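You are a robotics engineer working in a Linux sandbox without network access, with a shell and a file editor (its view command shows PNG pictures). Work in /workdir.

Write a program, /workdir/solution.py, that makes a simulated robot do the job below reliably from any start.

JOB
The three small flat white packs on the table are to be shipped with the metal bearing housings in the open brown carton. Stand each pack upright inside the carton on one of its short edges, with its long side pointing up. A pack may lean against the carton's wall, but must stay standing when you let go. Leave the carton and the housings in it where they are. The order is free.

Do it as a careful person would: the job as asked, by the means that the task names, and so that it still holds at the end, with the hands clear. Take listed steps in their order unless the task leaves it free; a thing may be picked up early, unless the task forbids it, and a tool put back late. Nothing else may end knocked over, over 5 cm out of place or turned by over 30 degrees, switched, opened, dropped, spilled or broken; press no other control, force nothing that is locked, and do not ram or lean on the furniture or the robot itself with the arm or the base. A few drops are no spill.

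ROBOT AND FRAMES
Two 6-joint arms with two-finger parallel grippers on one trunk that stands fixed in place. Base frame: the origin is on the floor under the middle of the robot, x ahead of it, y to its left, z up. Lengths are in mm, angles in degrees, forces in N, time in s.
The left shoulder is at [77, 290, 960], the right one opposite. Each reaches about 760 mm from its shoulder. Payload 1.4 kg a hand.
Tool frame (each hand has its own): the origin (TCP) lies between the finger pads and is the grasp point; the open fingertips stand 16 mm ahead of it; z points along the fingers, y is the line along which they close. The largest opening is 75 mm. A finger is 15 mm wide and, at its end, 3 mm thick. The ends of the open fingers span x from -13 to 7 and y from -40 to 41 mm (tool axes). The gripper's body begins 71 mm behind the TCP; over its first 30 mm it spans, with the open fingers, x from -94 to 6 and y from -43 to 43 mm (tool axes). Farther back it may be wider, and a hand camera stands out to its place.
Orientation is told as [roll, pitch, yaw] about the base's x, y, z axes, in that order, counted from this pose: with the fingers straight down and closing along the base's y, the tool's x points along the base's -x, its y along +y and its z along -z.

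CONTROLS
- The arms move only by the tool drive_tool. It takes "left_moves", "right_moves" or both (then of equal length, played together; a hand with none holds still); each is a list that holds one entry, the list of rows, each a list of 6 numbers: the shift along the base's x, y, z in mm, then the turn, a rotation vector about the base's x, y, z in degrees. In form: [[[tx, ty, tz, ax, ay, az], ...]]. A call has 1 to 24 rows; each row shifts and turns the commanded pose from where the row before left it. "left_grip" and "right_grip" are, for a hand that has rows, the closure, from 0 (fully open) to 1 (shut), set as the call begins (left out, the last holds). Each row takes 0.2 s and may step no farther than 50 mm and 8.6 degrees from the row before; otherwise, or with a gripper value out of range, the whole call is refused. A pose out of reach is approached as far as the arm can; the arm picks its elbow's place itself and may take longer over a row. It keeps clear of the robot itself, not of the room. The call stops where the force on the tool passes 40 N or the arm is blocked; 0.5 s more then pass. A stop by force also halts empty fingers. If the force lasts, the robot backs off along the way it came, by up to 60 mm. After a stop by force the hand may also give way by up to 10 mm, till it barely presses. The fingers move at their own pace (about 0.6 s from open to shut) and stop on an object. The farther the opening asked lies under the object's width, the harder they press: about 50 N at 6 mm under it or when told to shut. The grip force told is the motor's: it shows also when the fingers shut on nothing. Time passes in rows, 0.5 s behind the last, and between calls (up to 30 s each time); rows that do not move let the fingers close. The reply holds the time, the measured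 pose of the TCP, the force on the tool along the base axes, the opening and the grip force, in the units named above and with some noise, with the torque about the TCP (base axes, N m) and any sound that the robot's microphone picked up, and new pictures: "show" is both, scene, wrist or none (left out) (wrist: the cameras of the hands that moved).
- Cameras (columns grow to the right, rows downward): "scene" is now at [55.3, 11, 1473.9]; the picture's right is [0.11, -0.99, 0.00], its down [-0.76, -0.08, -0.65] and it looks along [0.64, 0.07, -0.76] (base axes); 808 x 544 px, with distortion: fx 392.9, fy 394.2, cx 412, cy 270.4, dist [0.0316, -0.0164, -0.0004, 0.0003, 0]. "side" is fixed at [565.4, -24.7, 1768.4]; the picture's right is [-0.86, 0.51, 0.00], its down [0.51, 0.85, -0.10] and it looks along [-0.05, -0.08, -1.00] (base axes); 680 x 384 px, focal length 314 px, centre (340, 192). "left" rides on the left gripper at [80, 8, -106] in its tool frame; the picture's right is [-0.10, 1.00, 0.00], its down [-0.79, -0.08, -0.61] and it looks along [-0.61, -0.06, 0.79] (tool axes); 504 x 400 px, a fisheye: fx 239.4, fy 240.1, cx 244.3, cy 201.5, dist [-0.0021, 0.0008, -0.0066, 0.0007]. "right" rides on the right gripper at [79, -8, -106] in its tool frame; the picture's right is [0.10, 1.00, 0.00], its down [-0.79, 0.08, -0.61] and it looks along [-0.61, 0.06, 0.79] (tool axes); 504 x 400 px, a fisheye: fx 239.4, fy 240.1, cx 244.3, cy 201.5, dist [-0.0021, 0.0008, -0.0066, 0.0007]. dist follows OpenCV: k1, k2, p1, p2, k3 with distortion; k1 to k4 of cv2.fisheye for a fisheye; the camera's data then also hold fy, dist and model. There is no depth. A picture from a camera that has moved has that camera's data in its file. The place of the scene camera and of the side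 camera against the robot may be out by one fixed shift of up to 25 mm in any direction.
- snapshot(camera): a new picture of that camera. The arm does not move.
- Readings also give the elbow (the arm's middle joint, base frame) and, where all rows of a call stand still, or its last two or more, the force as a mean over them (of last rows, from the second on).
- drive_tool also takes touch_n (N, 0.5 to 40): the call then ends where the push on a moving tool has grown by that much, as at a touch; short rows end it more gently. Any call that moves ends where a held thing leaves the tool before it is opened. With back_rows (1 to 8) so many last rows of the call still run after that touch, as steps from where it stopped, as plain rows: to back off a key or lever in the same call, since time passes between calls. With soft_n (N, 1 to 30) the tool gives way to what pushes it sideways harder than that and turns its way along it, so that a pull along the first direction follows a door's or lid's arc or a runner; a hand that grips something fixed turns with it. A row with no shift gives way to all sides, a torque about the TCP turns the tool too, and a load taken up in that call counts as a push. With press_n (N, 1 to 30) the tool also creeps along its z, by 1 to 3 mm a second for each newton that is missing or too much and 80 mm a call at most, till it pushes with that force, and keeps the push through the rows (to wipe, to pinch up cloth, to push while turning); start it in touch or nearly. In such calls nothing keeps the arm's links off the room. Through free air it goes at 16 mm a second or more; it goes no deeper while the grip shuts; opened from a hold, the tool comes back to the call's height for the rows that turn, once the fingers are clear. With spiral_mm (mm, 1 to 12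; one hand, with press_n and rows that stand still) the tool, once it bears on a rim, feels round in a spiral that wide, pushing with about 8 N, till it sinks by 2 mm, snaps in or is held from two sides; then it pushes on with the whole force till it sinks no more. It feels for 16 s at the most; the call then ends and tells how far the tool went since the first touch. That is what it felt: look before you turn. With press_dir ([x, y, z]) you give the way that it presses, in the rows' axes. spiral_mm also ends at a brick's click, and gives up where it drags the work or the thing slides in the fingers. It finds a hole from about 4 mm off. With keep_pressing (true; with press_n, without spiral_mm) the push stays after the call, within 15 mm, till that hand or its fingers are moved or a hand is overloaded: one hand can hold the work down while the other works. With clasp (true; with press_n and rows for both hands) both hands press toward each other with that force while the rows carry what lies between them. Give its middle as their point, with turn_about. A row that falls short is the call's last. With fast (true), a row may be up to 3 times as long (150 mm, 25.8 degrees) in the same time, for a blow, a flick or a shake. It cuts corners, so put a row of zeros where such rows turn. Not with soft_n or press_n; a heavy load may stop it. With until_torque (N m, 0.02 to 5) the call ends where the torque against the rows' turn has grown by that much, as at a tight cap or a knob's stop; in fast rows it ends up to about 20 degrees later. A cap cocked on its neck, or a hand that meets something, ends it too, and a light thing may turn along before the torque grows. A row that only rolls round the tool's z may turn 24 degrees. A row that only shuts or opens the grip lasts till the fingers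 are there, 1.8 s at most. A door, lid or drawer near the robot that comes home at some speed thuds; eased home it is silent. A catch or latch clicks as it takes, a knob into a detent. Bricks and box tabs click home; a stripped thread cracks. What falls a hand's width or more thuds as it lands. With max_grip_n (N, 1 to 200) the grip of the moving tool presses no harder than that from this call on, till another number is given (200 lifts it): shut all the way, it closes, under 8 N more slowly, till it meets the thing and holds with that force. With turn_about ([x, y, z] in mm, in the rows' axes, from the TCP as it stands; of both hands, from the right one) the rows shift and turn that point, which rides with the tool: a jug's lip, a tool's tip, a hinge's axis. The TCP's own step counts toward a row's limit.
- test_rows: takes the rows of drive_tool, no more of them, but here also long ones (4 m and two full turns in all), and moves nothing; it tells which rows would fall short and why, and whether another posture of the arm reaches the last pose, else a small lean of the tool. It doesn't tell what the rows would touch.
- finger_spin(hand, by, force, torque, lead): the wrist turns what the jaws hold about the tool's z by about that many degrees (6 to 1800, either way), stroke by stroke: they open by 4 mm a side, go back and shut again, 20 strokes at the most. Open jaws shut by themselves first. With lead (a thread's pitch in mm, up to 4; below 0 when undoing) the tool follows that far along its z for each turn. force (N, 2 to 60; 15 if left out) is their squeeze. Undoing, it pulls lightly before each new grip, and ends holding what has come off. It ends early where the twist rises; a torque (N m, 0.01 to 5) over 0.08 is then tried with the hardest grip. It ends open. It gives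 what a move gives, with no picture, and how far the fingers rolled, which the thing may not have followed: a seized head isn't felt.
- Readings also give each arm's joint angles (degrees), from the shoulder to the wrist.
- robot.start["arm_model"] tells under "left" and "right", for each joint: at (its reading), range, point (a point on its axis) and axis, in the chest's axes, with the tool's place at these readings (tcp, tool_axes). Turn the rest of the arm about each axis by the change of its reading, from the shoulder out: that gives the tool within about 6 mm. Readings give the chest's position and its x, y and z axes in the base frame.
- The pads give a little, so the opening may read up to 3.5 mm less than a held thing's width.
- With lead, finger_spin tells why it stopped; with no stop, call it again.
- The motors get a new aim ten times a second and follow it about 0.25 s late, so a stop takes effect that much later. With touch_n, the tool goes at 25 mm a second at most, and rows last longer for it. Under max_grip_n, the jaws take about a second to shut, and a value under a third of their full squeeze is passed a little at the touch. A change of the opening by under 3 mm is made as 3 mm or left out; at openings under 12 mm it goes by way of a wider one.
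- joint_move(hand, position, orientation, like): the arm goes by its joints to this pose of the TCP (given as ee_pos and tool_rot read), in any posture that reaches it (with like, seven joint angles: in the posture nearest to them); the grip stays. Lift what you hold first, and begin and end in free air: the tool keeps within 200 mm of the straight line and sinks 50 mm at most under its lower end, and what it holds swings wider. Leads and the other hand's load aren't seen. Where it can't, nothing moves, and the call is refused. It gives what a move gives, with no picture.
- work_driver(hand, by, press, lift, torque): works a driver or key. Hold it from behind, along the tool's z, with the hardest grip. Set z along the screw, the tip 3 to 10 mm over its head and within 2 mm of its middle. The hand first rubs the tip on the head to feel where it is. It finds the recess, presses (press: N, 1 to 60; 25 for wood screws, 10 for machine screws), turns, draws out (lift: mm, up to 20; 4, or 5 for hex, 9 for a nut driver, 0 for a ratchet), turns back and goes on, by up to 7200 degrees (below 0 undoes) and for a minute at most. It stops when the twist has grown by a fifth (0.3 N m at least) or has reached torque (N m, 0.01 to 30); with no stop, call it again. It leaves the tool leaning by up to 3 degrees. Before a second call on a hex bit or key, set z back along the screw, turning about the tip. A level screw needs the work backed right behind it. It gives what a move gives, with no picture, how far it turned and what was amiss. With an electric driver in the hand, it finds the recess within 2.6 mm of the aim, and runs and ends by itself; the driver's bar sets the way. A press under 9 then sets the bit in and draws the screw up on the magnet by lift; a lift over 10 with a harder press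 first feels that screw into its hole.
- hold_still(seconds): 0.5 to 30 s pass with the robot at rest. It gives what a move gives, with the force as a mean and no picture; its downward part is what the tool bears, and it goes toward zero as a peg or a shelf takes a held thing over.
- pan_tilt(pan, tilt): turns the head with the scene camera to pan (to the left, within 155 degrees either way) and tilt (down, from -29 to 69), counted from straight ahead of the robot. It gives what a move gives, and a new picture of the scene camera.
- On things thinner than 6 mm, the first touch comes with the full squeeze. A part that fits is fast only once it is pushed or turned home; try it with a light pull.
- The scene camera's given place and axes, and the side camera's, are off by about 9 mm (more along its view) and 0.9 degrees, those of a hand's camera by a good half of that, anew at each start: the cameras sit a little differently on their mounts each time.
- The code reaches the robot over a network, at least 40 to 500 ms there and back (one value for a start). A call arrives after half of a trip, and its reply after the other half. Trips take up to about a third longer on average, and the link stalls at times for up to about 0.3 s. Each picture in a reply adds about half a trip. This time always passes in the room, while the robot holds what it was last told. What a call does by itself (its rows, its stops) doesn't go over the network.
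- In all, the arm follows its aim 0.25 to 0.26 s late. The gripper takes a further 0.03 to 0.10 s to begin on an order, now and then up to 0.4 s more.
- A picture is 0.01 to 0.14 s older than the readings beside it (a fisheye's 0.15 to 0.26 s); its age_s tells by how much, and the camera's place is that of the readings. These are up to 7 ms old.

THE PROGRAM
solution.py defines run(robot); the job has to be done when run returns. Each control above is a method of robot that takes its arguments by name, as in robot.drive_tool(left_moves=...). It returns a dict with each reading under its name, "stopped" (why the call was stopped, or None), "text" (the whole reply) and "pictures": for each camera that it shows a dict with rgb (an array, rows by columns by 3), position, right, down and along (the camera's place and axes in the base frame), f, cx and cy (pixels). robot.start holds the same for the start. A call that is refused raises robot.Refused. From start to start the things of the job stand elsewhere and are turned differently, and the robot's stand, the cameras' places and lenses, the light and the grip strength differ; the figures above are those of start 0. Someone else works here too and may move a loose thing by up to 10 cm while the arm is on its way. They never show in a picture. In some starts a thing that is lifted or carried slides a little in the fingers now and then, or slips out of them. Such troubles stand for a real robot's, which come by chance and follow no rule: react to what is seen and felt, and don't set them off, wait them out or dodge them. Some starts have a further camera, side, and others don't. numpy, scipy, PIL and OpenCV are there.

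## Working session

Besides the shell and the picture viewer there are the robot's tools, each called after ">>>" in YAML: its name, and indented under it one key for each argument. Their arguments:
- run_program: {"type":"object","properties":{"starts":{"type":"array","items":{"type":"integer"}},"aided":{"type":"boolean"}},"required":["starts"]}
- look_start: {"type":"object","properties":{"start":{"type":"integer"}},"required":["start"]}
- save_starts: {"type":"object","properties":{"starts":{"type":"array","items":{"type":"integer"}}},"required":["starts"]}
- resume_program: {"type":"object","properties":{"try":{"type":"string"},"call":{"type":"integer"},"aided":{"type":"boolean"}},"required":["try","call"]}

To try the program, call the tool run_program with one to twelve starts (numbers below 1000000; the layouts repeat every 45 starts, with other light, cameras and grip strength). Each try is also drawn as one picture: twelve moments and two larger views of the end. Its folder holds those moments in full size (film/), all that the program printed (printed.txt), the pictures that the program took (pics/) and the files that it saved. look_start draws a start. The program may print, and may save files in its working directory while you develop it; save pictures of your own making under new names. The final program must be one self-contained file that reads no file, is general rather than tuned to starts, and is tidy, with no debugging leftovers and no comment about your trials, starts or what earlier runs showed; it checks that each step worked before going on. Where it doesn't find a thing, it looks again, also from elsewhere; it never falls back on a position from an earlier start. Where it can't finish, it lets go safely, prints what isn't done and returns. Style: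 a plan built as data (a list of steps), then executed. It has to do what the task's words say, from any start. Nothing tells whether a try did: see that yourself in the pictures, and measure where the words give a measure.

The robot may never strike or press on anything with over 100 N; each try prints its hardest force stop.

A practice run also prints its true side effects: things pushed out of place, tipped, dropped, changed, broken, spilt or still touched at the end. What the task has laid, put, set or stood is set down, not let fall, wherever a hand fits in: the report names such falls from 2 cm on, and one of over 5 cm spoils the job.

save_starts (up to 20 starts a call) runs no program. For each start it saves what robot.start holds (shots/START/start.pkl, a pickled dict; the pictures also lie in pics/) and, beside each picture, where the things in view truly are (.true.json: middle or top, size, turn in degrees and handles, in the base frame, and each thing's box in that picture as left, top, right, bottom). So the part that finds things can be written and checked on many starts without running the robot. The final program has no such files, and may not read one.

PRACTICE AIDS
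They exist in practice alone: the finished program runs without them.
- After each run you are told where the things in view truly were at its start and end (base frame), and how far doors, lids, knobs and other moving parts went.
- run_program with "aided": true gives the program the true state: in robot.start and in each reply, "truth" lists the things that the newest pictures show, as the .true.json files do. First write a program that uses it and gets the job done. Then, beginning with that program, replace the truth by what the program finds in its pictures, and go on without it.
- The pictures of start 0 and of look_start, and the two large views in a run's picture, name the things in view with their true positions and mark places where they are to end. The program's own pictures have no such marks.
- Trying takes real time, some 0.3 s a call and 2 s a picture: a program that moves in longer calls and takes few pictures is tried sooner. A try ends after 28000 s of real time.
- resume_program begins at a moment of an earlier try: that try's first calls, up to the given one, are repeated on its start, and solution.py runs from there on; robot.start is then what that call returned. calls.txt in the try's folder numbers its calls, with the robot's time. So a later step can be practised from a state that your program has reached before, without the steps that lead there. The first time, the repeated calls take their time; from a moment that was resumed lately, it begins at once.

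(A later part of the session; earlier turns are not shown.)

>>> run_program:
  starts: [248,249,250,252,253,255,258,259,260,261,262,263]
  aided: true

```text
start 248: the program ran to its end; ended at 848 s after 363 calls; force stops 0; side effects: none; picture: runs/055_start248/film.png
truly, at the start (base frame, mm): blister pack middle [312.0, -521.0, 758.0], turned 152.0 degrees; housing carton top [465.0, -405.0, 753.0], turned -124.0 degrees; blister pack middle [699.0, -345.0, 758.0], turned -135.0 degrees; blister pack middle [540.0, -195.0, 758.0], turned 76.0 degrees; bearing in the bearing housing middle [406.0, -442.0, 776.0], slid to 0.0 (shut 0.0, open 7.0); bearing in the bearing housing middle [441.0, -392.0, 776.0], slid to 0.0 (shut 0.0, open 7.0); bearing housing middle [406.0, -442.0, 763.0], turned -123.0 degrees; open carton middle [465.0, -405.0, 806.0], turned -124.0 degrees; bearing housing middle [441.0, -392.0, 763.0], turned -124.0 degrees; bearing in the bearing housing middle [483.0, -334.0, 776.0], slid to 0.0 (shut 0.0, open 7.0); bearing housing middle [483.0, -334.0, 763.0], turned -126.0 degrees; bearing in the bearing housing middle [454.0, -475.0, 776.0], slid to 0.0 (shut 0.0, open 7.0); bearing in the bearing housing middle [489.0, -418.0, 776.0], slid to 0.0 (shut 0.0, open 7.0); bearing housing middle [454.0, -475.0, 763.0], turned -125.0 degrees; bearing housing middle [489.0, -418.0, 763.0], turned -124.0 degrees; bearing in the bearing housing middle [523.0, -368.0, 776.0], slid to 0.0 (shut 0.0, open 7.0)
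truly, at the end (base frame, mm): blister pack middle [447.0, -497.0, 788.0], turned -8.0 degrees; housing carton top [491.0, -400.0, 753.0], turned -134.0 degrees; blister pack middle [491.0, -319.0, 788.0], turned 172.0 degrees; blister pack middle [405.0, -407.0, 788.0], turned -8.0 degrees; bearing in the bearing housing middle [427.0, -428.0, 776.0], slid to 0.0 (shut 0.0, open 7.0); bearing housing middle [427.0, -428.0, 763.0], turned -133.0 degrees; bearing in the bearing housing middle [469.0, -468.0, 776.0], slid to 0.0 (shut 0.0, open 7.0); bearing in the bearing housing middle [468.0, -384.0, 776.0], slid to 0.0 (shut 0.0, open 7.0); bearing housing middle [469.0, -468.0, 763.0], turned -135.0 degrees; open carton middle [491.0, -400.0, 806.0], turned -134.0 degrees; servo press left start button middle [497.0, -655.0, 960.0], slid to -0.0 (shut 0.0, open 5.0); bearing housing middle [468.0, -384.0, 763.0], turned -133.0 degrees; bearing in the bearing housing middle [512.0, -417.0, 776.0], slid to 0.0 (shut 0.0, open 7.0); bearing housing middle [512.0, -417.0, 763.0], turned -133.0 degrees; bearing in the bearing housing middle [519.0, -334.0, 776.0], slid to 0.0 (shut 0.0, open 7.0); bearing housing middle [519.0, -334.0, 763.0], turned -134.0 degrees
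truly, parts that move: bearing in the bearing housing slides from 0 (shut) to 7 (open) mm: 0 at the start, 0 to 0 on the way, 0 at the end; servo press left start button slides from 0 (shut) to 5 (open) mm: -0 at the start, -0 to -0 on the way, -0 at the end
trouble: the right hand does not see the pack where it was
trouble: a pack stands too near the place that was meant for the next one
trouble: the right hand has no way to grip the pack
trouble: the right hand has no way to grip the pack
trouble: the right hand has no way to grip the pack
done ['[58. 56. 38.] 90', '[-65.  57.  38.] 90', '[-100.  -36.   38.] 90']

start 249: the program ran to its end; ended at 506 s after 292 calls; force stops 0; side effects: none; picture: runs/055_start249/film.png
truly, at the start (base frame, mm): blister pack middle [486.0, -212.0, 758.0], turned -93.0 degrees; housing carton top [502.0, -38.0, 753.0], turned -26.0 degrees; blister pack middle [648.0, 214.0, 758.0], turned -40.0 degrees; blister pack middle [466.0, 270.0, 758.0], turned 13.0 degrees; bearing in the bearing housing middle [429.0, -30.0, 776.0], slid to 0.0 (shut 0.0, open 7.0); bearing housing middle [429.0, -30.0, 763.0], turned -28.0 degrees; bearing in the bearing housing middle [457.0, 14.0, 776.0], slid to 0.0 (shut 0.0, open 7.0); roll of hazard tape middle [472.0, 375.0, 774.0], turned -90.0 degrees; bearing housing middle [457.0, 14.0, 763.0], turned -26.0 degrees; open carton middle [502.0, -38.0, 806.0], turned -26.0 degrees; bearing in the bearing housing middle [493.0, -64.0, 776.0], slid to 0.0 (shut 0.0, open 7.0); bearing housing middle [493.0, -64.0, 763.0], turned -26.0 degrees; bearing in the bearing housing middle [511.0, -12.0, 776.0], slid to 0.0 (shut 0.0, open 7.0); bearing housing middle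 [511.0, -12.0, 763.0], turned -26.0 degrees; bearing in the bearing housing middle [546.0, -91.0, 776.0], slid to 0.0 (shut 0.0, open 7.0); bearing housing middle [546.0, -91.0, 763.0], turned -25.0 degrees
truly, at the end (base frame, mm): blister pack middle [502.0, -101.0, 788.0], turned -130.0 degrees; housing carton top [502.0, -38.0, 753.0], turned -26.0 degrees; blister pack middle [440.0, -69.0, 788.0], turned 50.0 degrees; blister pack middle [489.0, 33.0, 788.0], turned 50.0 degrees; roll of hazard tape middle [470.0, 372.0, 774.0], turned -91.0 degrees
truly, parts that move: bearing in the bearing housing slides from 0 (shut) to 7 (open) mm: 0 at the start, 0 to 0 on the way, 0 at the end
trouble: the right hand does not see the pack where it was
trouble: the pack slipped out of the fingers
trouble: the left hand does not get down to the pack
done ['[ 27. -57.  38.] 90', '[-44.  58.  38.] 90', '[ 28. -57.  38.] 90', '[-42. -55.  38.] 90', '[-43.  58.  38.] 90']

start 250: the program ran to its end; ended at 354 s after 201 calls; force stops 0; side effects: none; picture: runs/055_start250/film.png
truly, at the start (base frame, mm): blister pack middle [411.0, -212.0, 758.0], turned -163.0 degrees; housing carton top [499.0, -10.0, 753.0], turned -168.0 degrees; blister pack middle [518.0, 223.0, 758.0], turned 39.0 degrees; blister pack middle [404.0, 235.0, 758.0], turned 46.0 degrees; bearing in the bearing housing middle [431.0, 5.0, 776.0], slid to 0.0 (shut 0.0, open 7.0); roll of hazard tape middle [340.0, 375.0, 774.0], turned -90.0 degrees; bearing housing middle [431.0, 5.0, 763.0], turned -167.0 degrees; bearing in the bearing housing middle [491.0, 16.0, 776.0], slid to 0.0 (shut 0.0, open 7.0); bearing housing middle [491.0, 16.0, 763.0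], turned -168.0 degrees; open carton middle [499.0, -10.0, 806.0], turned -168.0 degrees; bearing in the bearing housing middle [443.0, -53.0, 776.0], slid to 0.0 (shut 0.0, open 7.0); bearing in the bearing housing middle [561.0, 29.0, 776.0], slid to 0.0 (shut 0.0, open 7.0); bearing housing middle [443.0, -53.0, 763.0], turned -169.0 degrees; bearing in the bearing housing middle [508.0, -36.0, 776.0], slid to 0.0 (shut 0.0, open 7.0); bearing housing middle [561.0, 29.0, 763.0], turned -170.0 degrees; bearing housing middle [508.0, -36.0, 763.0], turned -168.0 degrees
truly, at the end (base frame, mm): blister pack middle [524.0, -62.0, 788.0], turned -85.0 degrees; housing carton top [500.0, -10.0, 753.0], turned -168.0 degrees; blister pack middle [452.0, -78.0, 788.0], turned 95.0 degrees; blister pack middle [494.0, 47.0, 788.0], turned 95.0 degrees; roll of hazard tape middle [340.0, 375.0, 774.0], turned -90.0 degrees
truly, parts that move: bearing in the bearing housing slides from 0 (shut) to 7 (open) mm: 0 at the start, 0 to 0 on the way, 0 at the end
trouble: a pack stands too near the place that was meant for the next one
trouble: a pack stands too near the place that was meant for the next one
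done ['[ 13. -56.  38.] 90', '[ 5. 57. 38.] 90', '[-61. -57.  38.] 90', '[ 6. 57. 38.] 90']

start 252: the program ran to its end; ended at 966 s after 544 calls; force stops 0; side effects: none; picture: runs/055_start252/film.png
truly, at the start (base frame, mm): blister pack middle [649.0, -230.0, 758.0], turned -158.0 degrees; housing carton top [543.0, -48.0, 753.0], turned 20.0 degrees; blister pack middle [689.0, 229.0, 758.0], turned 5.0 degrees; blister pack middle [480.0, 120.0, 758.0], turned -57.0 degrees; bearing in the bearing housing middle [474.0, -45.0, 776.0], slid to 0.0 (shut 0.0, open 7.0); bearing housing middle [474.0, -45.0, 763.0], turned 20.0 degrees; bearing in the bearing housing middle [530.0, -24.0, 776.0], slid to 0.0 (shut 0.0, open 7.0); roll of hazard tape middle [507.0, 325.0, 774.0], turned -90.0 degrees; bearing housing middle [530.0, -24.0, 763.0], turned 21.0 degrees; open carton middle [543.0, -48.0, 806.0], turned 20.0 degrees; bearing in the bearing housing middle [487.0, -95.0, 776.0], slid to 0.0 (shut 0.0, open 7.0); bearing housing middle [487.0, -95.0, 763.0], turned 18.0 degrees; bearing in the bearing housing middle [592.0, 3.0, 776.0], slid to 0.0 (shut 0.0, open 7.0); bearing housing middle [592.0, 3.0, 763.0], turned 19.0 degrees; bearing in the bearing housing middle [555.0, -73.0, 776.0], slid to 0.0 (shut 0.0, open 7.0); bearing housing middle [555.0, -73.0, 763.0], turned 20.0 degrees
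truly, at the end (base frame, mm): blister pack middle [580.0, -96.0, 788.0], turned -87.0 degrees; housing carton top [544.0, -48.0, 753.0], turned 20.0 degrees; blister pack middle [493.0, -8.0, 788.0], turned 93.0 degrees; blister pack middle [515.0, -120.0, 788.0], turned 93.0 degrees; roll of hazard tape middle [507.0, 325.0, 774.0], turned -90.0 degrees
truly, parts that move: bearing in the bearing housing slides from 0 (shut) to 7 (open) mm: 0 at the start, 0 to 0 on the way, 0 at the end; servo press left start button slides from 0 (shut) to 5 (open) mm: -0 at the start, -0 to -0 on the way, -0 at the end
trouble: the pack slipped out of the fingers
trouble: no pack is seen standing where it was put
trouble: the pack slipped out of the fingers
trouble: the pack slipped out of the fingers
trouble: a pack stands too near the place that was meant for the next one
trouble: the pack slipped out of the fingers
trouble: the right hand does not see the pack where it was
trouble: the pack slipped out of the fingers
trouble: the pack slipped out of the fingers
trouble: the pack slipped out of the fingers
done ['[ 17. -57.  38.] 90', '[-34.  55.  38.] 90', '[-52. -58.  38.] 90']

start 253: the program ran to its end; ended at 340 s after 194 calls; force stops 0; side effects: none; picture: runs/055_start253/film.png
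truly, at the start (base frame, mm): blister pack middle [463.0, -208.0, 758.0], turned -154.0 degrees; housing carton top [347.0, -25.0, 753.0], turned 92.0 degrees; blister pack middle [580.0, 151.0, 758.0], turned 118.0 degrees; blister pack middle [450.0, 226.0, 758.0], turned 153.0 degrees; bearing in the bearing housing middle [313.0, 37.0, 776.0], slid to 0.0 (shut 0.0, open 7.0); bearing in the bearing housing middle [372.0, 39.0, 776.0], slid to 0.0 (shut 0.0, open 7.0); bearing housing middle [313.0, 37.0, 763.0], turned 91.0 degrees; bearing housing middle [372.0, 39.0, 763.0], turned 94.0 degrees; open carton middle [347.0, -25.0, 806.0], turned 92.0 degrees; bearing in the bearing housing middle [320.0, -30.0, 776.0], slid to 0.0 (shut 0.0, open 7.0); bearing in the bearing housing middle [374.0, -21.0, 776.0], slid to 0.0 (shut 0.0, open 7.0); bearing housing middle [320.0, -30.0, 763.0], turned 93.0 degrees; bearing housing middle [374.0, -21.0, 763.0], turned 92.0 degrees; bearing in the bearing housing middle [323.0, -90.0, 776.0], slid to 0.0 (shut 0.0, open 7.0); bearing housing middle [323.0, -90.0, 763.0], turned 92.0 degrees; bearing in the bearing housing middle [375.0, -93.0, 776.0], slid to 0.0 (shut 0.0, open 7.0)
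truly, at the end (base frame, mm): blister pack middle [292.0, 30.0, 788.0], turned 164.0 degrees; housing carton top [347.0, -25.0, 753.0], turned 92.0 degrees; blister pack middle [342.0, 73.0, 788.0], turned 164.0 degrees; blister pack middle [294.0, -84.0, 788.0], turned 164.0 degrees; roll of hazard tape middle [305.0, 432.0, 774.0], turned -90.0 degrees; bearing in the bearing housing middle [325.0, -90.0, 776.0], slid to 0.0 (shut 0.0, open 7.0); bearing housing middle [325.0, -90.0, 763.0], turned 92.0 degrees; bearing in the bearing housing middle [375.0, -93.0, 776.0], slid to 0.0 (shut 0.0, open 7.0); bearing housing middle [375.0, -93.0, 763.0], turned 90.0 degrees
truly, parts that move: bearing in the bearing housing slides from 0 (shut) to 7 (open) mm: 0 at the start, 0 to 0 on the way, 0 at the end
trouble: a pack stands too near the place that was meant for the next one
done ['[-57. -53.  38.] 90', '[ 57. -55.  38.] 90', '[-98.  -2.  38.] 90']

start 255: the program ran to its end; ended at 492 s after 269 calls; force stops 0; side effects: none; picture: runs/055_start255/film.png
truly, at the start (base frame, mm): blister pack middle [486.0, -190.0, 758.0], turned 153.0 degrees; housing carton top [635.0, -21.0, 753.0], turned -15.0 degrees; blister pack middle [724.0, 200.0, 758.0], turned -90.0 degrees; blister pack middle [493.0, 255.0, 758.0], turned 157.0 degrees; bearing in the bearing housing middle [580.0, 21.0, 776.0], slid to 0.0 (shut 0.0, open 7.0); bearing in the bearing housing middle [562.0, -28.0, 776.0], slid to 0.0 (shut 0.0, open 7.0); bearing housing middle [580.0, 21.0, 763.0], turned -15.0 degrees; bearing housing middle [562.0, -28.0, 763.0], turned -17.0 degrees; roll of hazard tape middle [529.0, 375.0, 774.0], turned -90.0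 degrees; open carton middle [635.0, -21.0, 806.0], turned -15.0 degrees; bearing in the bearing housing middle [638.0, 6.0, 776.0], slid to 0.0 (shut 0.0, open 7.0); bearing housing middle [638.0, 6.0, 763.0], turned -14.0 degrees
truly, at the end (base frame, mm): blister pack middle [625.0, -77.0, 788.0], turned 111.0 degrees; housing carton top [636.0, -21.0, 753.0], turned -15.0 degrees; blister pack middle [550.0, 39.0, 788.0], turned 111.0 degrees; blister pack middle [661.0, 34.0, 788.0], turned 111.0 degrees; roll of hazard tape middle [529.0, 375.0, 774.0], turned -90.0 degrees
truly, parts that move: bearing in the bearing housing slides from 0 (shut) to 7 (open) mm: 0 at the start, 0 to 0 on the way, 0 at the end; servo press left start button slides from 0 (shut) to 5 (open) mm: -0 at the start, -0 to -0 on the way, -0 at the end
trouble: no pack is seen standing where it was put
trouble: no pack is seen standing where it was put
done ['[  4. -57.  38.] 90', '[-99.  36.  38.] 90', '[10. 60. 38.] 90']

start 258: the program ran to its end; ended at 351 s after 214 calls; force stops 0; side effects: none; picture: runs/055_start258/film.png
truly, at the start (base frame, mm): blister pack middle [564.0, -174.0, 758.0], turned -126.0 degrees; housing carton top [476.0, 8.0, 753.0], turned -83.0 degrees; blister pack middle [634.0, 229.0, 758.0], turned 65.0 degrees; blister pack middle [542.0, 191.0, 758.0], turned -54.0 degrees; bearing in the bearing housing middle [443.0, 73.0, 776.0], slid to 0.0 (shut 0.0, open 7.0); bearing housing middle [443.0, 73.0, 763.0], turned -85.0 degrees; roll of hazard tape middle [427.0, 375.0, 774.0], turned -90.0 degrees; bearing in the bearing housing middle [495.0, 74.0, 776.0], slid to 0.0 (shut 0.0, open 7.0); bearing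 housing middle [495.0, 74.0, 763.0], turned -83.0 degrees; open carton middle [476.0, 8.0, 806.0], turned -83.0 degrees; bearing in the bearing housing middle [449.0, 2.0, 776.0], slid to 0.0 (shut 0.0, open 7.0); bearing housing middle [449.0, 2.0, 763.0], turned -83.0 degrees; bearing in the bearing housing middle [503.0, 15.0, 776.0], slid to 0.0 (shut 0.0, open 7.0); bearing housing middle [503.0, 15.0, 763.0], turned -82.0 degrees; bearing in the bearing housing middle [456.0, -58.0, 776.0], slid to 0.0 (shut 0.0, open 7.0); bearing housing middle [456.0, -58.0, 763.0], turned -82.0 degrees
truly, at the end (base frame, mm): blister pack middle [416.0, 60.0, 788.0], turned 143.0 degrees; housing carton top [476.0, 8.0, 753.0], turned -83.0 degrees; blister pack middle [486.0, 106.0, 788.0], turned -37.0 degrees; blister pack middle [430.0, -63.0, 788.0], turned -37.0 degrees; roll of hazard tape middle [427.0, 375.0, 774.0], turned -90.0 degrees
truly, parts that move: bearing in the bearing housing slides from 0 (shut) to 7 (open) mm: 0 at the start, 0 to 0 on the way, 0 at the end; servo press left start button slides from 0 (shut) to 5 (open) mm: -0 at the start, -0 to -0 on the way, -0 at the end
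trouble: a pack stands too near the place that was meant for the next one
done ['[-59. -53.  38.] 90', '[ 65. -54.  38.] 90', '[-96.  22.  38.] 90']

start 259: the program ran to its end; ended at 428 s after 254 calls; force stops 0; side effects: none; picture: runs/055_start259/film.png
truly, at the start (base frame, mm): blister pack middle [445.0, -201.0, 758.0], turned 127.0 degrees; housing carton top [488.0, -1.0, 753.0], turned -31.0 degrees; blister pack middle [566.0, 291.0, 758.0], turned 46.0 degrees; blister pack middle [483.0, 177.0, 758.0], turned -37.0 degrees; bearing in the bearing housing middle [447.0, 55.0, 776.0], slid to 0.0 (shut 0.0, open 7.0); bearing housing middle [447.0, 55.0, 763.0], turned -31.0 degrees; bearing in the bearing housing middle [416.0, 12.0, 776.0], slid to 0.0 (shut 0.0, open 7.0); bearing housing middle [416.0, 12.0, 763.0], turned -33.0 degrees; roll of hazard tape middle [418.0, 375.0, 774.0], turned -90.0 degrees; bearing in the bearing housing middle [499.0, 24.0, 776.0], slid to 0.0 (shut 0.0, open 7.0); open carton middle [488.0, -1.0, 806.0], turned -31.0 degrees; bearing housing middle [499.0, 24.0, 763.0], turned -30.0 degrees; bearing in the bearing housing middle [477.0, -26.0, 776.0], slid to 0.0 (shut 0.0, open 7.0); bearing housing middle [477.0, -26.0, 763.0], turned -31.0 degrees; bearing in the bearing housing middle [559.0, -7.0, 776.0], slid to 0.0 (shut 0.0, open 7.0); bearing housing middle [559.0, -7.0, 763.0], turned -32.0 degrees
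truly, at the end (base frame, mm): blister pack middle [474.0, -58.0, 788.0], turned 178.0 degrees; housing carton top [488.0, -1.0, 753.0], turned -31.0 degrees; blister pack middle [471.0, 73.0, 788.0], turned 178.0 degrees; blister pack middle [406.0, -15.0, 788.0], turned -2.0 degrees; roll of hazard tape middle [418.0, 375.0, 774.0], turned -90.0 degrees
truly, parts that move: bearing in the bearing housing slides from 0 (shut) to 7 (open) mm: 0 at the start, 0 to 0 on the way, 0 at the end
trouble: a pack stands too near the place that was meant for the next one
trouble: the pack slipped out of the fingers
trouble: the pack slipped out of the fingers
trouble: the pack slipped out of the fingers
done ['[ 17. -56.  38.] 90', '[-63. -54.  38.] 90', '[-53.  55.  38.] 90']

start 260: the program ran to its end; ended at 398 s after 241 calls; force stops 0; side effects: none; picture: runs/055_start260/film.png
truly, at the start (base frame, mm): blister pack middle [555.0, -257.0, 758.0], turned -15.0 degrees; housing carton top [599.0, -54.0, 753.0], turned 172.0 degrees; blister pack middle [615.0, 203.0, 758.0], turned 131.0 degrees; blister pack middle [429.0, 178.0, 758.0], turned -50.0 degrees; roll of hazard tape middle [434.0, 325.0, 774.0], turned -90.0 degrees; bearing in the bearing housing middle [540.0, -18.0, 776.0], slid to 0.0 (shut 0.0, open 7.0); bearing housing middle [540.0, -18.0, 763.0], turned 174.0 degrees; bearing in the bearing housing middle [532.0, -76.0, 776.0], slid to 0.0 (shut 0.0, open 7.0); bearing housing middle [532.0, -76.0, 763.0], turned 171.0 degrees; bearing in the bearing housing middle [600.0, -27.0, 776.0], slid to 0.0 (shut 0.0, open 7.0); open carton middle [599.0, -54.0, 806.0], turned 172.0 degrees; bearing housing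 middle [600.0, -27.0, 763.0], turned 172.0 degrees; bearing in the bearing housing middle [599.0, -82.0, 776.0], slid to 0.0 (shut 0.0, open 7.0); bearing housing middle [599.0, -82.0, 763.0], turned 173.0 degrees; bearing in the bearing housing middle [670.0, -39.0, 776.0], slid to 0.0 (shut 0.0, open 7.0)
truly, at the end (base frame, mm): blister pack middle [503.0, -27.0, 788.0], turned -12.0 degrees; housing carton top [599.0, -54.0, 753.0], turned 172.0 degrees; blister pack middle [574.0, -107.0, 788.0], turned -12.0 degrees; blister pack middle [612.0, 0.0, 788.0], turned -12.0 degrees; roll of hazard tape middle [434.0, 325.0, 774.0], turned -90.0 degrees
truly, parts that move: bearing in the bearing housing slides from 0 (shut) to 7 (open) mm: 0 at the start, 0 to 0 on the way, 0 at the end
trouble: the pack does not hang in the fingers as it should
done ['[-99.  13.  38.] 90', '[-17. -56.  38.] 90', '[ 5. 55. 38.] 90']

start 261: the program ran to its end; ended at 304 s after 200 calls; force stops 0; side effects: none; picture: runs/055_start261/film.png
truly, at the start (base frame, mm): blister pack middle [518.0, -218.0, 758.0], turned 27.0 degrees; housing carton top [563.0, -26.0, 753.0], turned -144.0 degrees; blister pack middle [614.0, 212.0, 758.0], turned -14.0 degrees; blister pack middle [476.0, 174.0, 758.0], turned 36.0 degrees; roll of hazard tape middle [405.0, 352.0, 774.0], turned -90.0 degrees; bearing in the bearing housing middle [495.0, -41.0, 776.0], slid to 0.0 (shut 0.0, open 7.0); bearing housing middle [495.0, -41.0, 763.0], turned -142.0 degrees; bearing in the bearing housing middle [545.0, -6.0, 776.0], slid to 0.0 (shut 0.0, open 7.0); bearing housing middle [545.0, -6.0, 763.0], turned -144.0 degrees; open carton middle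 [563.0, -26.0, 806.0], turned -144.0 degrees; bearing in the bearing housing middle [604.0, 35.0, 776.0], slid to 0.0 (shut 0.0, open 7.0); bearing in the bearing housing middle [530.0, -89.0, 776.0], slid to 0.0 (shut 0.0, open 7.0); bearing housing middle [604.0, 35.0, 763.0], turned -146.0 degrees; bearing housing middle [530.0, -89.0, 763.0], turned -145.0 degrees; bearing in the bearing housing middle [582.0, -46.0, 776.0], slid to 0.0 (shut 0.0, open 7.0); bearing housing middle [582.0, -46.0, 763.0], turned -143.0 degrees
truly, at the end (base frame, mm): blister pack middle [498.0, -5.0, 788.0], turned 68.0 degrees; housing carton top [563.0, -26.0, 753.0], turned -144.0 degrees; blister pack middle [499.0, -104.0, 788.0], turned 68.0 degrees; blister pack middle [562.0, -97.0, 788.0], turned 68.0 degrees; roll of hazard tape middle [405.0, 352.0, 774.0], turned -90.0 degrees
truly, parts that move: bearing in the bearing housing slides from 0 (shut) to 7 (open) mm: 0 at the start, 0 to 0 on the way, 0 at the end
done ['[-40.  55.  38.] 90', '[-42. -56.  38.] 90', '[-98. -25.  38.] 90', '[-43. -57.  38.] 90']

start 262: the program ran to its end; ended at 614 s after 341 calls; force stops 0; side effects: none; picture: runs/055_start262/film.png
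truly, at the start (base frame, mm): blister pack middle [563.0, -179.0, 758.0], turned -170.0 degrees; housing carton top [536.0, 39.0, 753.0], turned 10.0 degrees; blister pack middle [599.0, 215.0, 758.0], turned 1.0 degrees; blister pack middle [573.0, 327.0, 758.0], turned -136.0 degrees; roll of hazard tape middle [404.0, 375.0, 774.0], turned -90.0 degrees; bearing in the bearing housing middle [469.0, 55.0, 776.0], slid to 0.0 (shut 0.0, open 7.0); bearing housing middle [469.0, 55.0, 763.0], turned 10.0 degrees; bearing in the bearing housing middle [528.0, 65.0, 776.0], slid to 0.0 (shut 0.0, open 7.0); bearing housing middle [528.0, 65.0, 763.0], turned 10.0 degrees; bearing in the bearing housing middle [473.0, 2.0, 776.0], slid to 0.0 (shut 0.0, open 7.0); open carton middle [536.0, 39.0, 806.0], turned 10.0 degrees; bearing housing middle [473.0, 2.0, 763.0], turned 8.0 degrees; bearing in the bearing housing middle [593.0, 80.0, 776.0], slid to 0.0 (shut 0.0, open 7.0); bearing in the bearing housing middle [544.0, 13.0, 776.0], slid to 0.0 (shut 0.0, open 7.0); bearing housing middle [593.0, 80.0, 763.0], turned 9.0 degrees; bearing housing middle [544.0, 13.0, 763.0], turned 10.0 degrees
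truly, at the end (base frame, mm): blister pack middle [519.0, -20.0, 788.0], turned 157.0 degrees; housing carton top [537.0, 39.0, 753.0], turned 10.0 degrees; blister pack middle [437.0, 43.0, 788.0], turned 157.0 degrees; blister pack middle [538.0, 96.0, 788.0], turned 157.0 degrees; roll of hazard tape middle [404.0, 375.0, 774.0], turned -90.0 degrees
truly, parts that move: bearing in the bearing housing slides from 0 (shut) to 7 (open) mm: 0 at the start, 0 to 0 on the way, 0 at the end
trouble: a pack stands too near the place that was meant for the next one
trouble: the left hand does not get down to the pack
trouble: the left hand does not get down to the pack
trouble: the left hand does not get down to the pack
trouble: the pack slipped out of the fingers
done ['[-28. -55.  38.] 90', '[-98.  21.  38.] 90', '[11. 56. 38.] 90']

start 263: the program ran to its end; ended at 485 s after 232 calls; force stops 0; side effects: none; picture: runs/055_start263/film.png
truly, at the start (base frame, mm): blister pack middle [530.0, -198.0, 758.0], turned -49.0 degrees; housing carton top [566.0, -7.0, 753.0], turned -149.0 degrees; blister pack middle [716.0, 200.0, 758.0], turned -90.0 degrees; blister pack middle [606.0, 197.0, 758.0], turned -157.0 degrees; bearing in the bearing housing middle [497.0, -16.0, 776.0], slid to 0.0 (shut 0.0, open 7.0); bearing housing middle [497.0, -16.0, 763.0], turned -147.0 degrees; bearing in the bearing housing middle [549.0, 15.0, 776.0], slid to 0.0 (shut 0.0, open 7.0); roll of hazard tape middle [521.0, 375.0, 774.0], turned -90.0 degrees; bearing housing middle [549.0, 15.0, 763.0], turned -149.0 degrees; open carton middle [566.0, -7.0, 806.0], turned -149.0 degrees; bearing in the bearing housing middle [527.0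, -66.0, 776.0], slid to 0.0 (shut 0.0, open 7.0); bearing in the bearing housing middle [612.0, 50.0, 776.0], slid to 0.0 (shut 0.0, open 7.0); bearing housing middle [527.0, -66.0, 763.0], turned -150.0 degrees; bearing housing middle [612.0, 50.0, 763.0], turned -151.0 degrees; bearing in the bearing housing middle [583.0, -29.0, 776.0], slid to 0.0 (shut 0.0, open 7.0); bearing housing middle [583.0, -29.0, 763.0], turned -148.0 degrees
truly, at the end (base frame, mm): blister pack middle [636.0, -30.0, 788.0], turned 127.0 degrees; housing carton top [566.0, -7.0, 753.0], turned -149.0 degrees; blister pack middle [581.0, -63.0, 788.0], turned -53.0 degrees; blister pack middle [515.0, 26.0, 788.0], turned -53.0 degrees; roll of hazard tape middle [521.0, 375.0, 774.0], turned -90.0 degrees
truly, parts that move: bearing in the bearing housing slides from 0 (shut) to 7 (open) mm: 0 at the start, 0 to 0 on the way, 0 at the end
trouble: the left hand does not see the pack where it was
done ['[ 47. -55.  38.] 90', '[-27.  55.  38.] 90', '[ 48. -56.  38.] 90', '[-16. -56.  38.] 90']
```

```bash
cd /workdir && ls && wc -l lib/* && cat mk.sh && ls runs | tail -15
```

```text
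dev.py
e1.py
e2.py
e3.py
e4.py
e5.py
e6.py
e7.py
e8.py
e9.py
ed.py
exp
feas.py
g1.py
g2.py
g3.py
gam.py
kin0.py
layouts.py
lg.sh
lib
lib_v1
lib_v10
lib_v2
lib_v3
lib_v4
lib_v5
lib_v6
lib_v7
lib_v8
lib_v9
mk.sh
mont.py
pics
runs
sg.sh
shots
showlog.py
sl.py
solution.py
src
st.sh
start0
summ.py
summ.txt
summ2.py
t1.py
t10.py
t100.py
t11.py
t12.py
t13.py
t14.py
t15.py
t16.py
t17.py
t18.py
t19.py
t2.py
t20.py
t21.py
t22.py
t23.py
t24.py
t25.py
t26.py
t27.py
t28.py
t29.py
t3.py
t30.py
t31.py
t32.py
t33.py
t34.py
t35.py
t36.py
t37.py
t38.py
t39.py
t4.py
t40.py
t41.py
t42.py
t43.py
t44.py
t45.py
t46.py
t47.py
t48.py
t49.py
t4b.py
t5.py
t50.py
t51.py
t52.py
t53.py
t54.py
t55.py
t56.py
t57.py
t58.py
t59.py
t6.py
t60.py
t61.py
t62.py
t63.py
t64.py
t65.py
t66.py
t67.py
t68.py
t69.py
t7.py
t70.py
t71.py
t72.py
t73.py
t74.py
t75.py
t76.py
t77.py
t78.py
t79.py
t8.py
t80.py
t81.py
t82.py
t83.py
t84.py
t85.py
t86.py
t87.py
t88.py
t89.py
t9.py
t90.py
t91.py
t92.py
t93.py
t94.py
t95.py
t96.py
t97.py
t98.py
t99.py
t_card.py
t_ik.py
v
   157 lib/a_geom.py
   159 lib/b_cam.py
   193 lib/c_find.py
    54 lib/d_belief.py
   200 lib/e_arm.py
   206 lib/f_see.py
    97 lib/g_room.py
   114 lib/g_stray.py
   368 lib/h_plan.py
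   550 lib/i_job.py
   175 lib/j_run.py
  2273 total
#!/bin/bash
cd /workdir; if [ "$1" = final ]; then cat lib/[a-j]_*.py > solution.py; else cat lib/[a-j]_*.py exp/k2.py > solution.py; fi; python -c "import ast;ast.parse(open('solution.py').read())"; wc -l solution.py
053_start245
053_start246
054_start236
055_start248
055_start249
055_start250
055_start252
055_start253
055_start255
055_start258
055_start259
055_start260
055_start261
055_start262
055_start263
```

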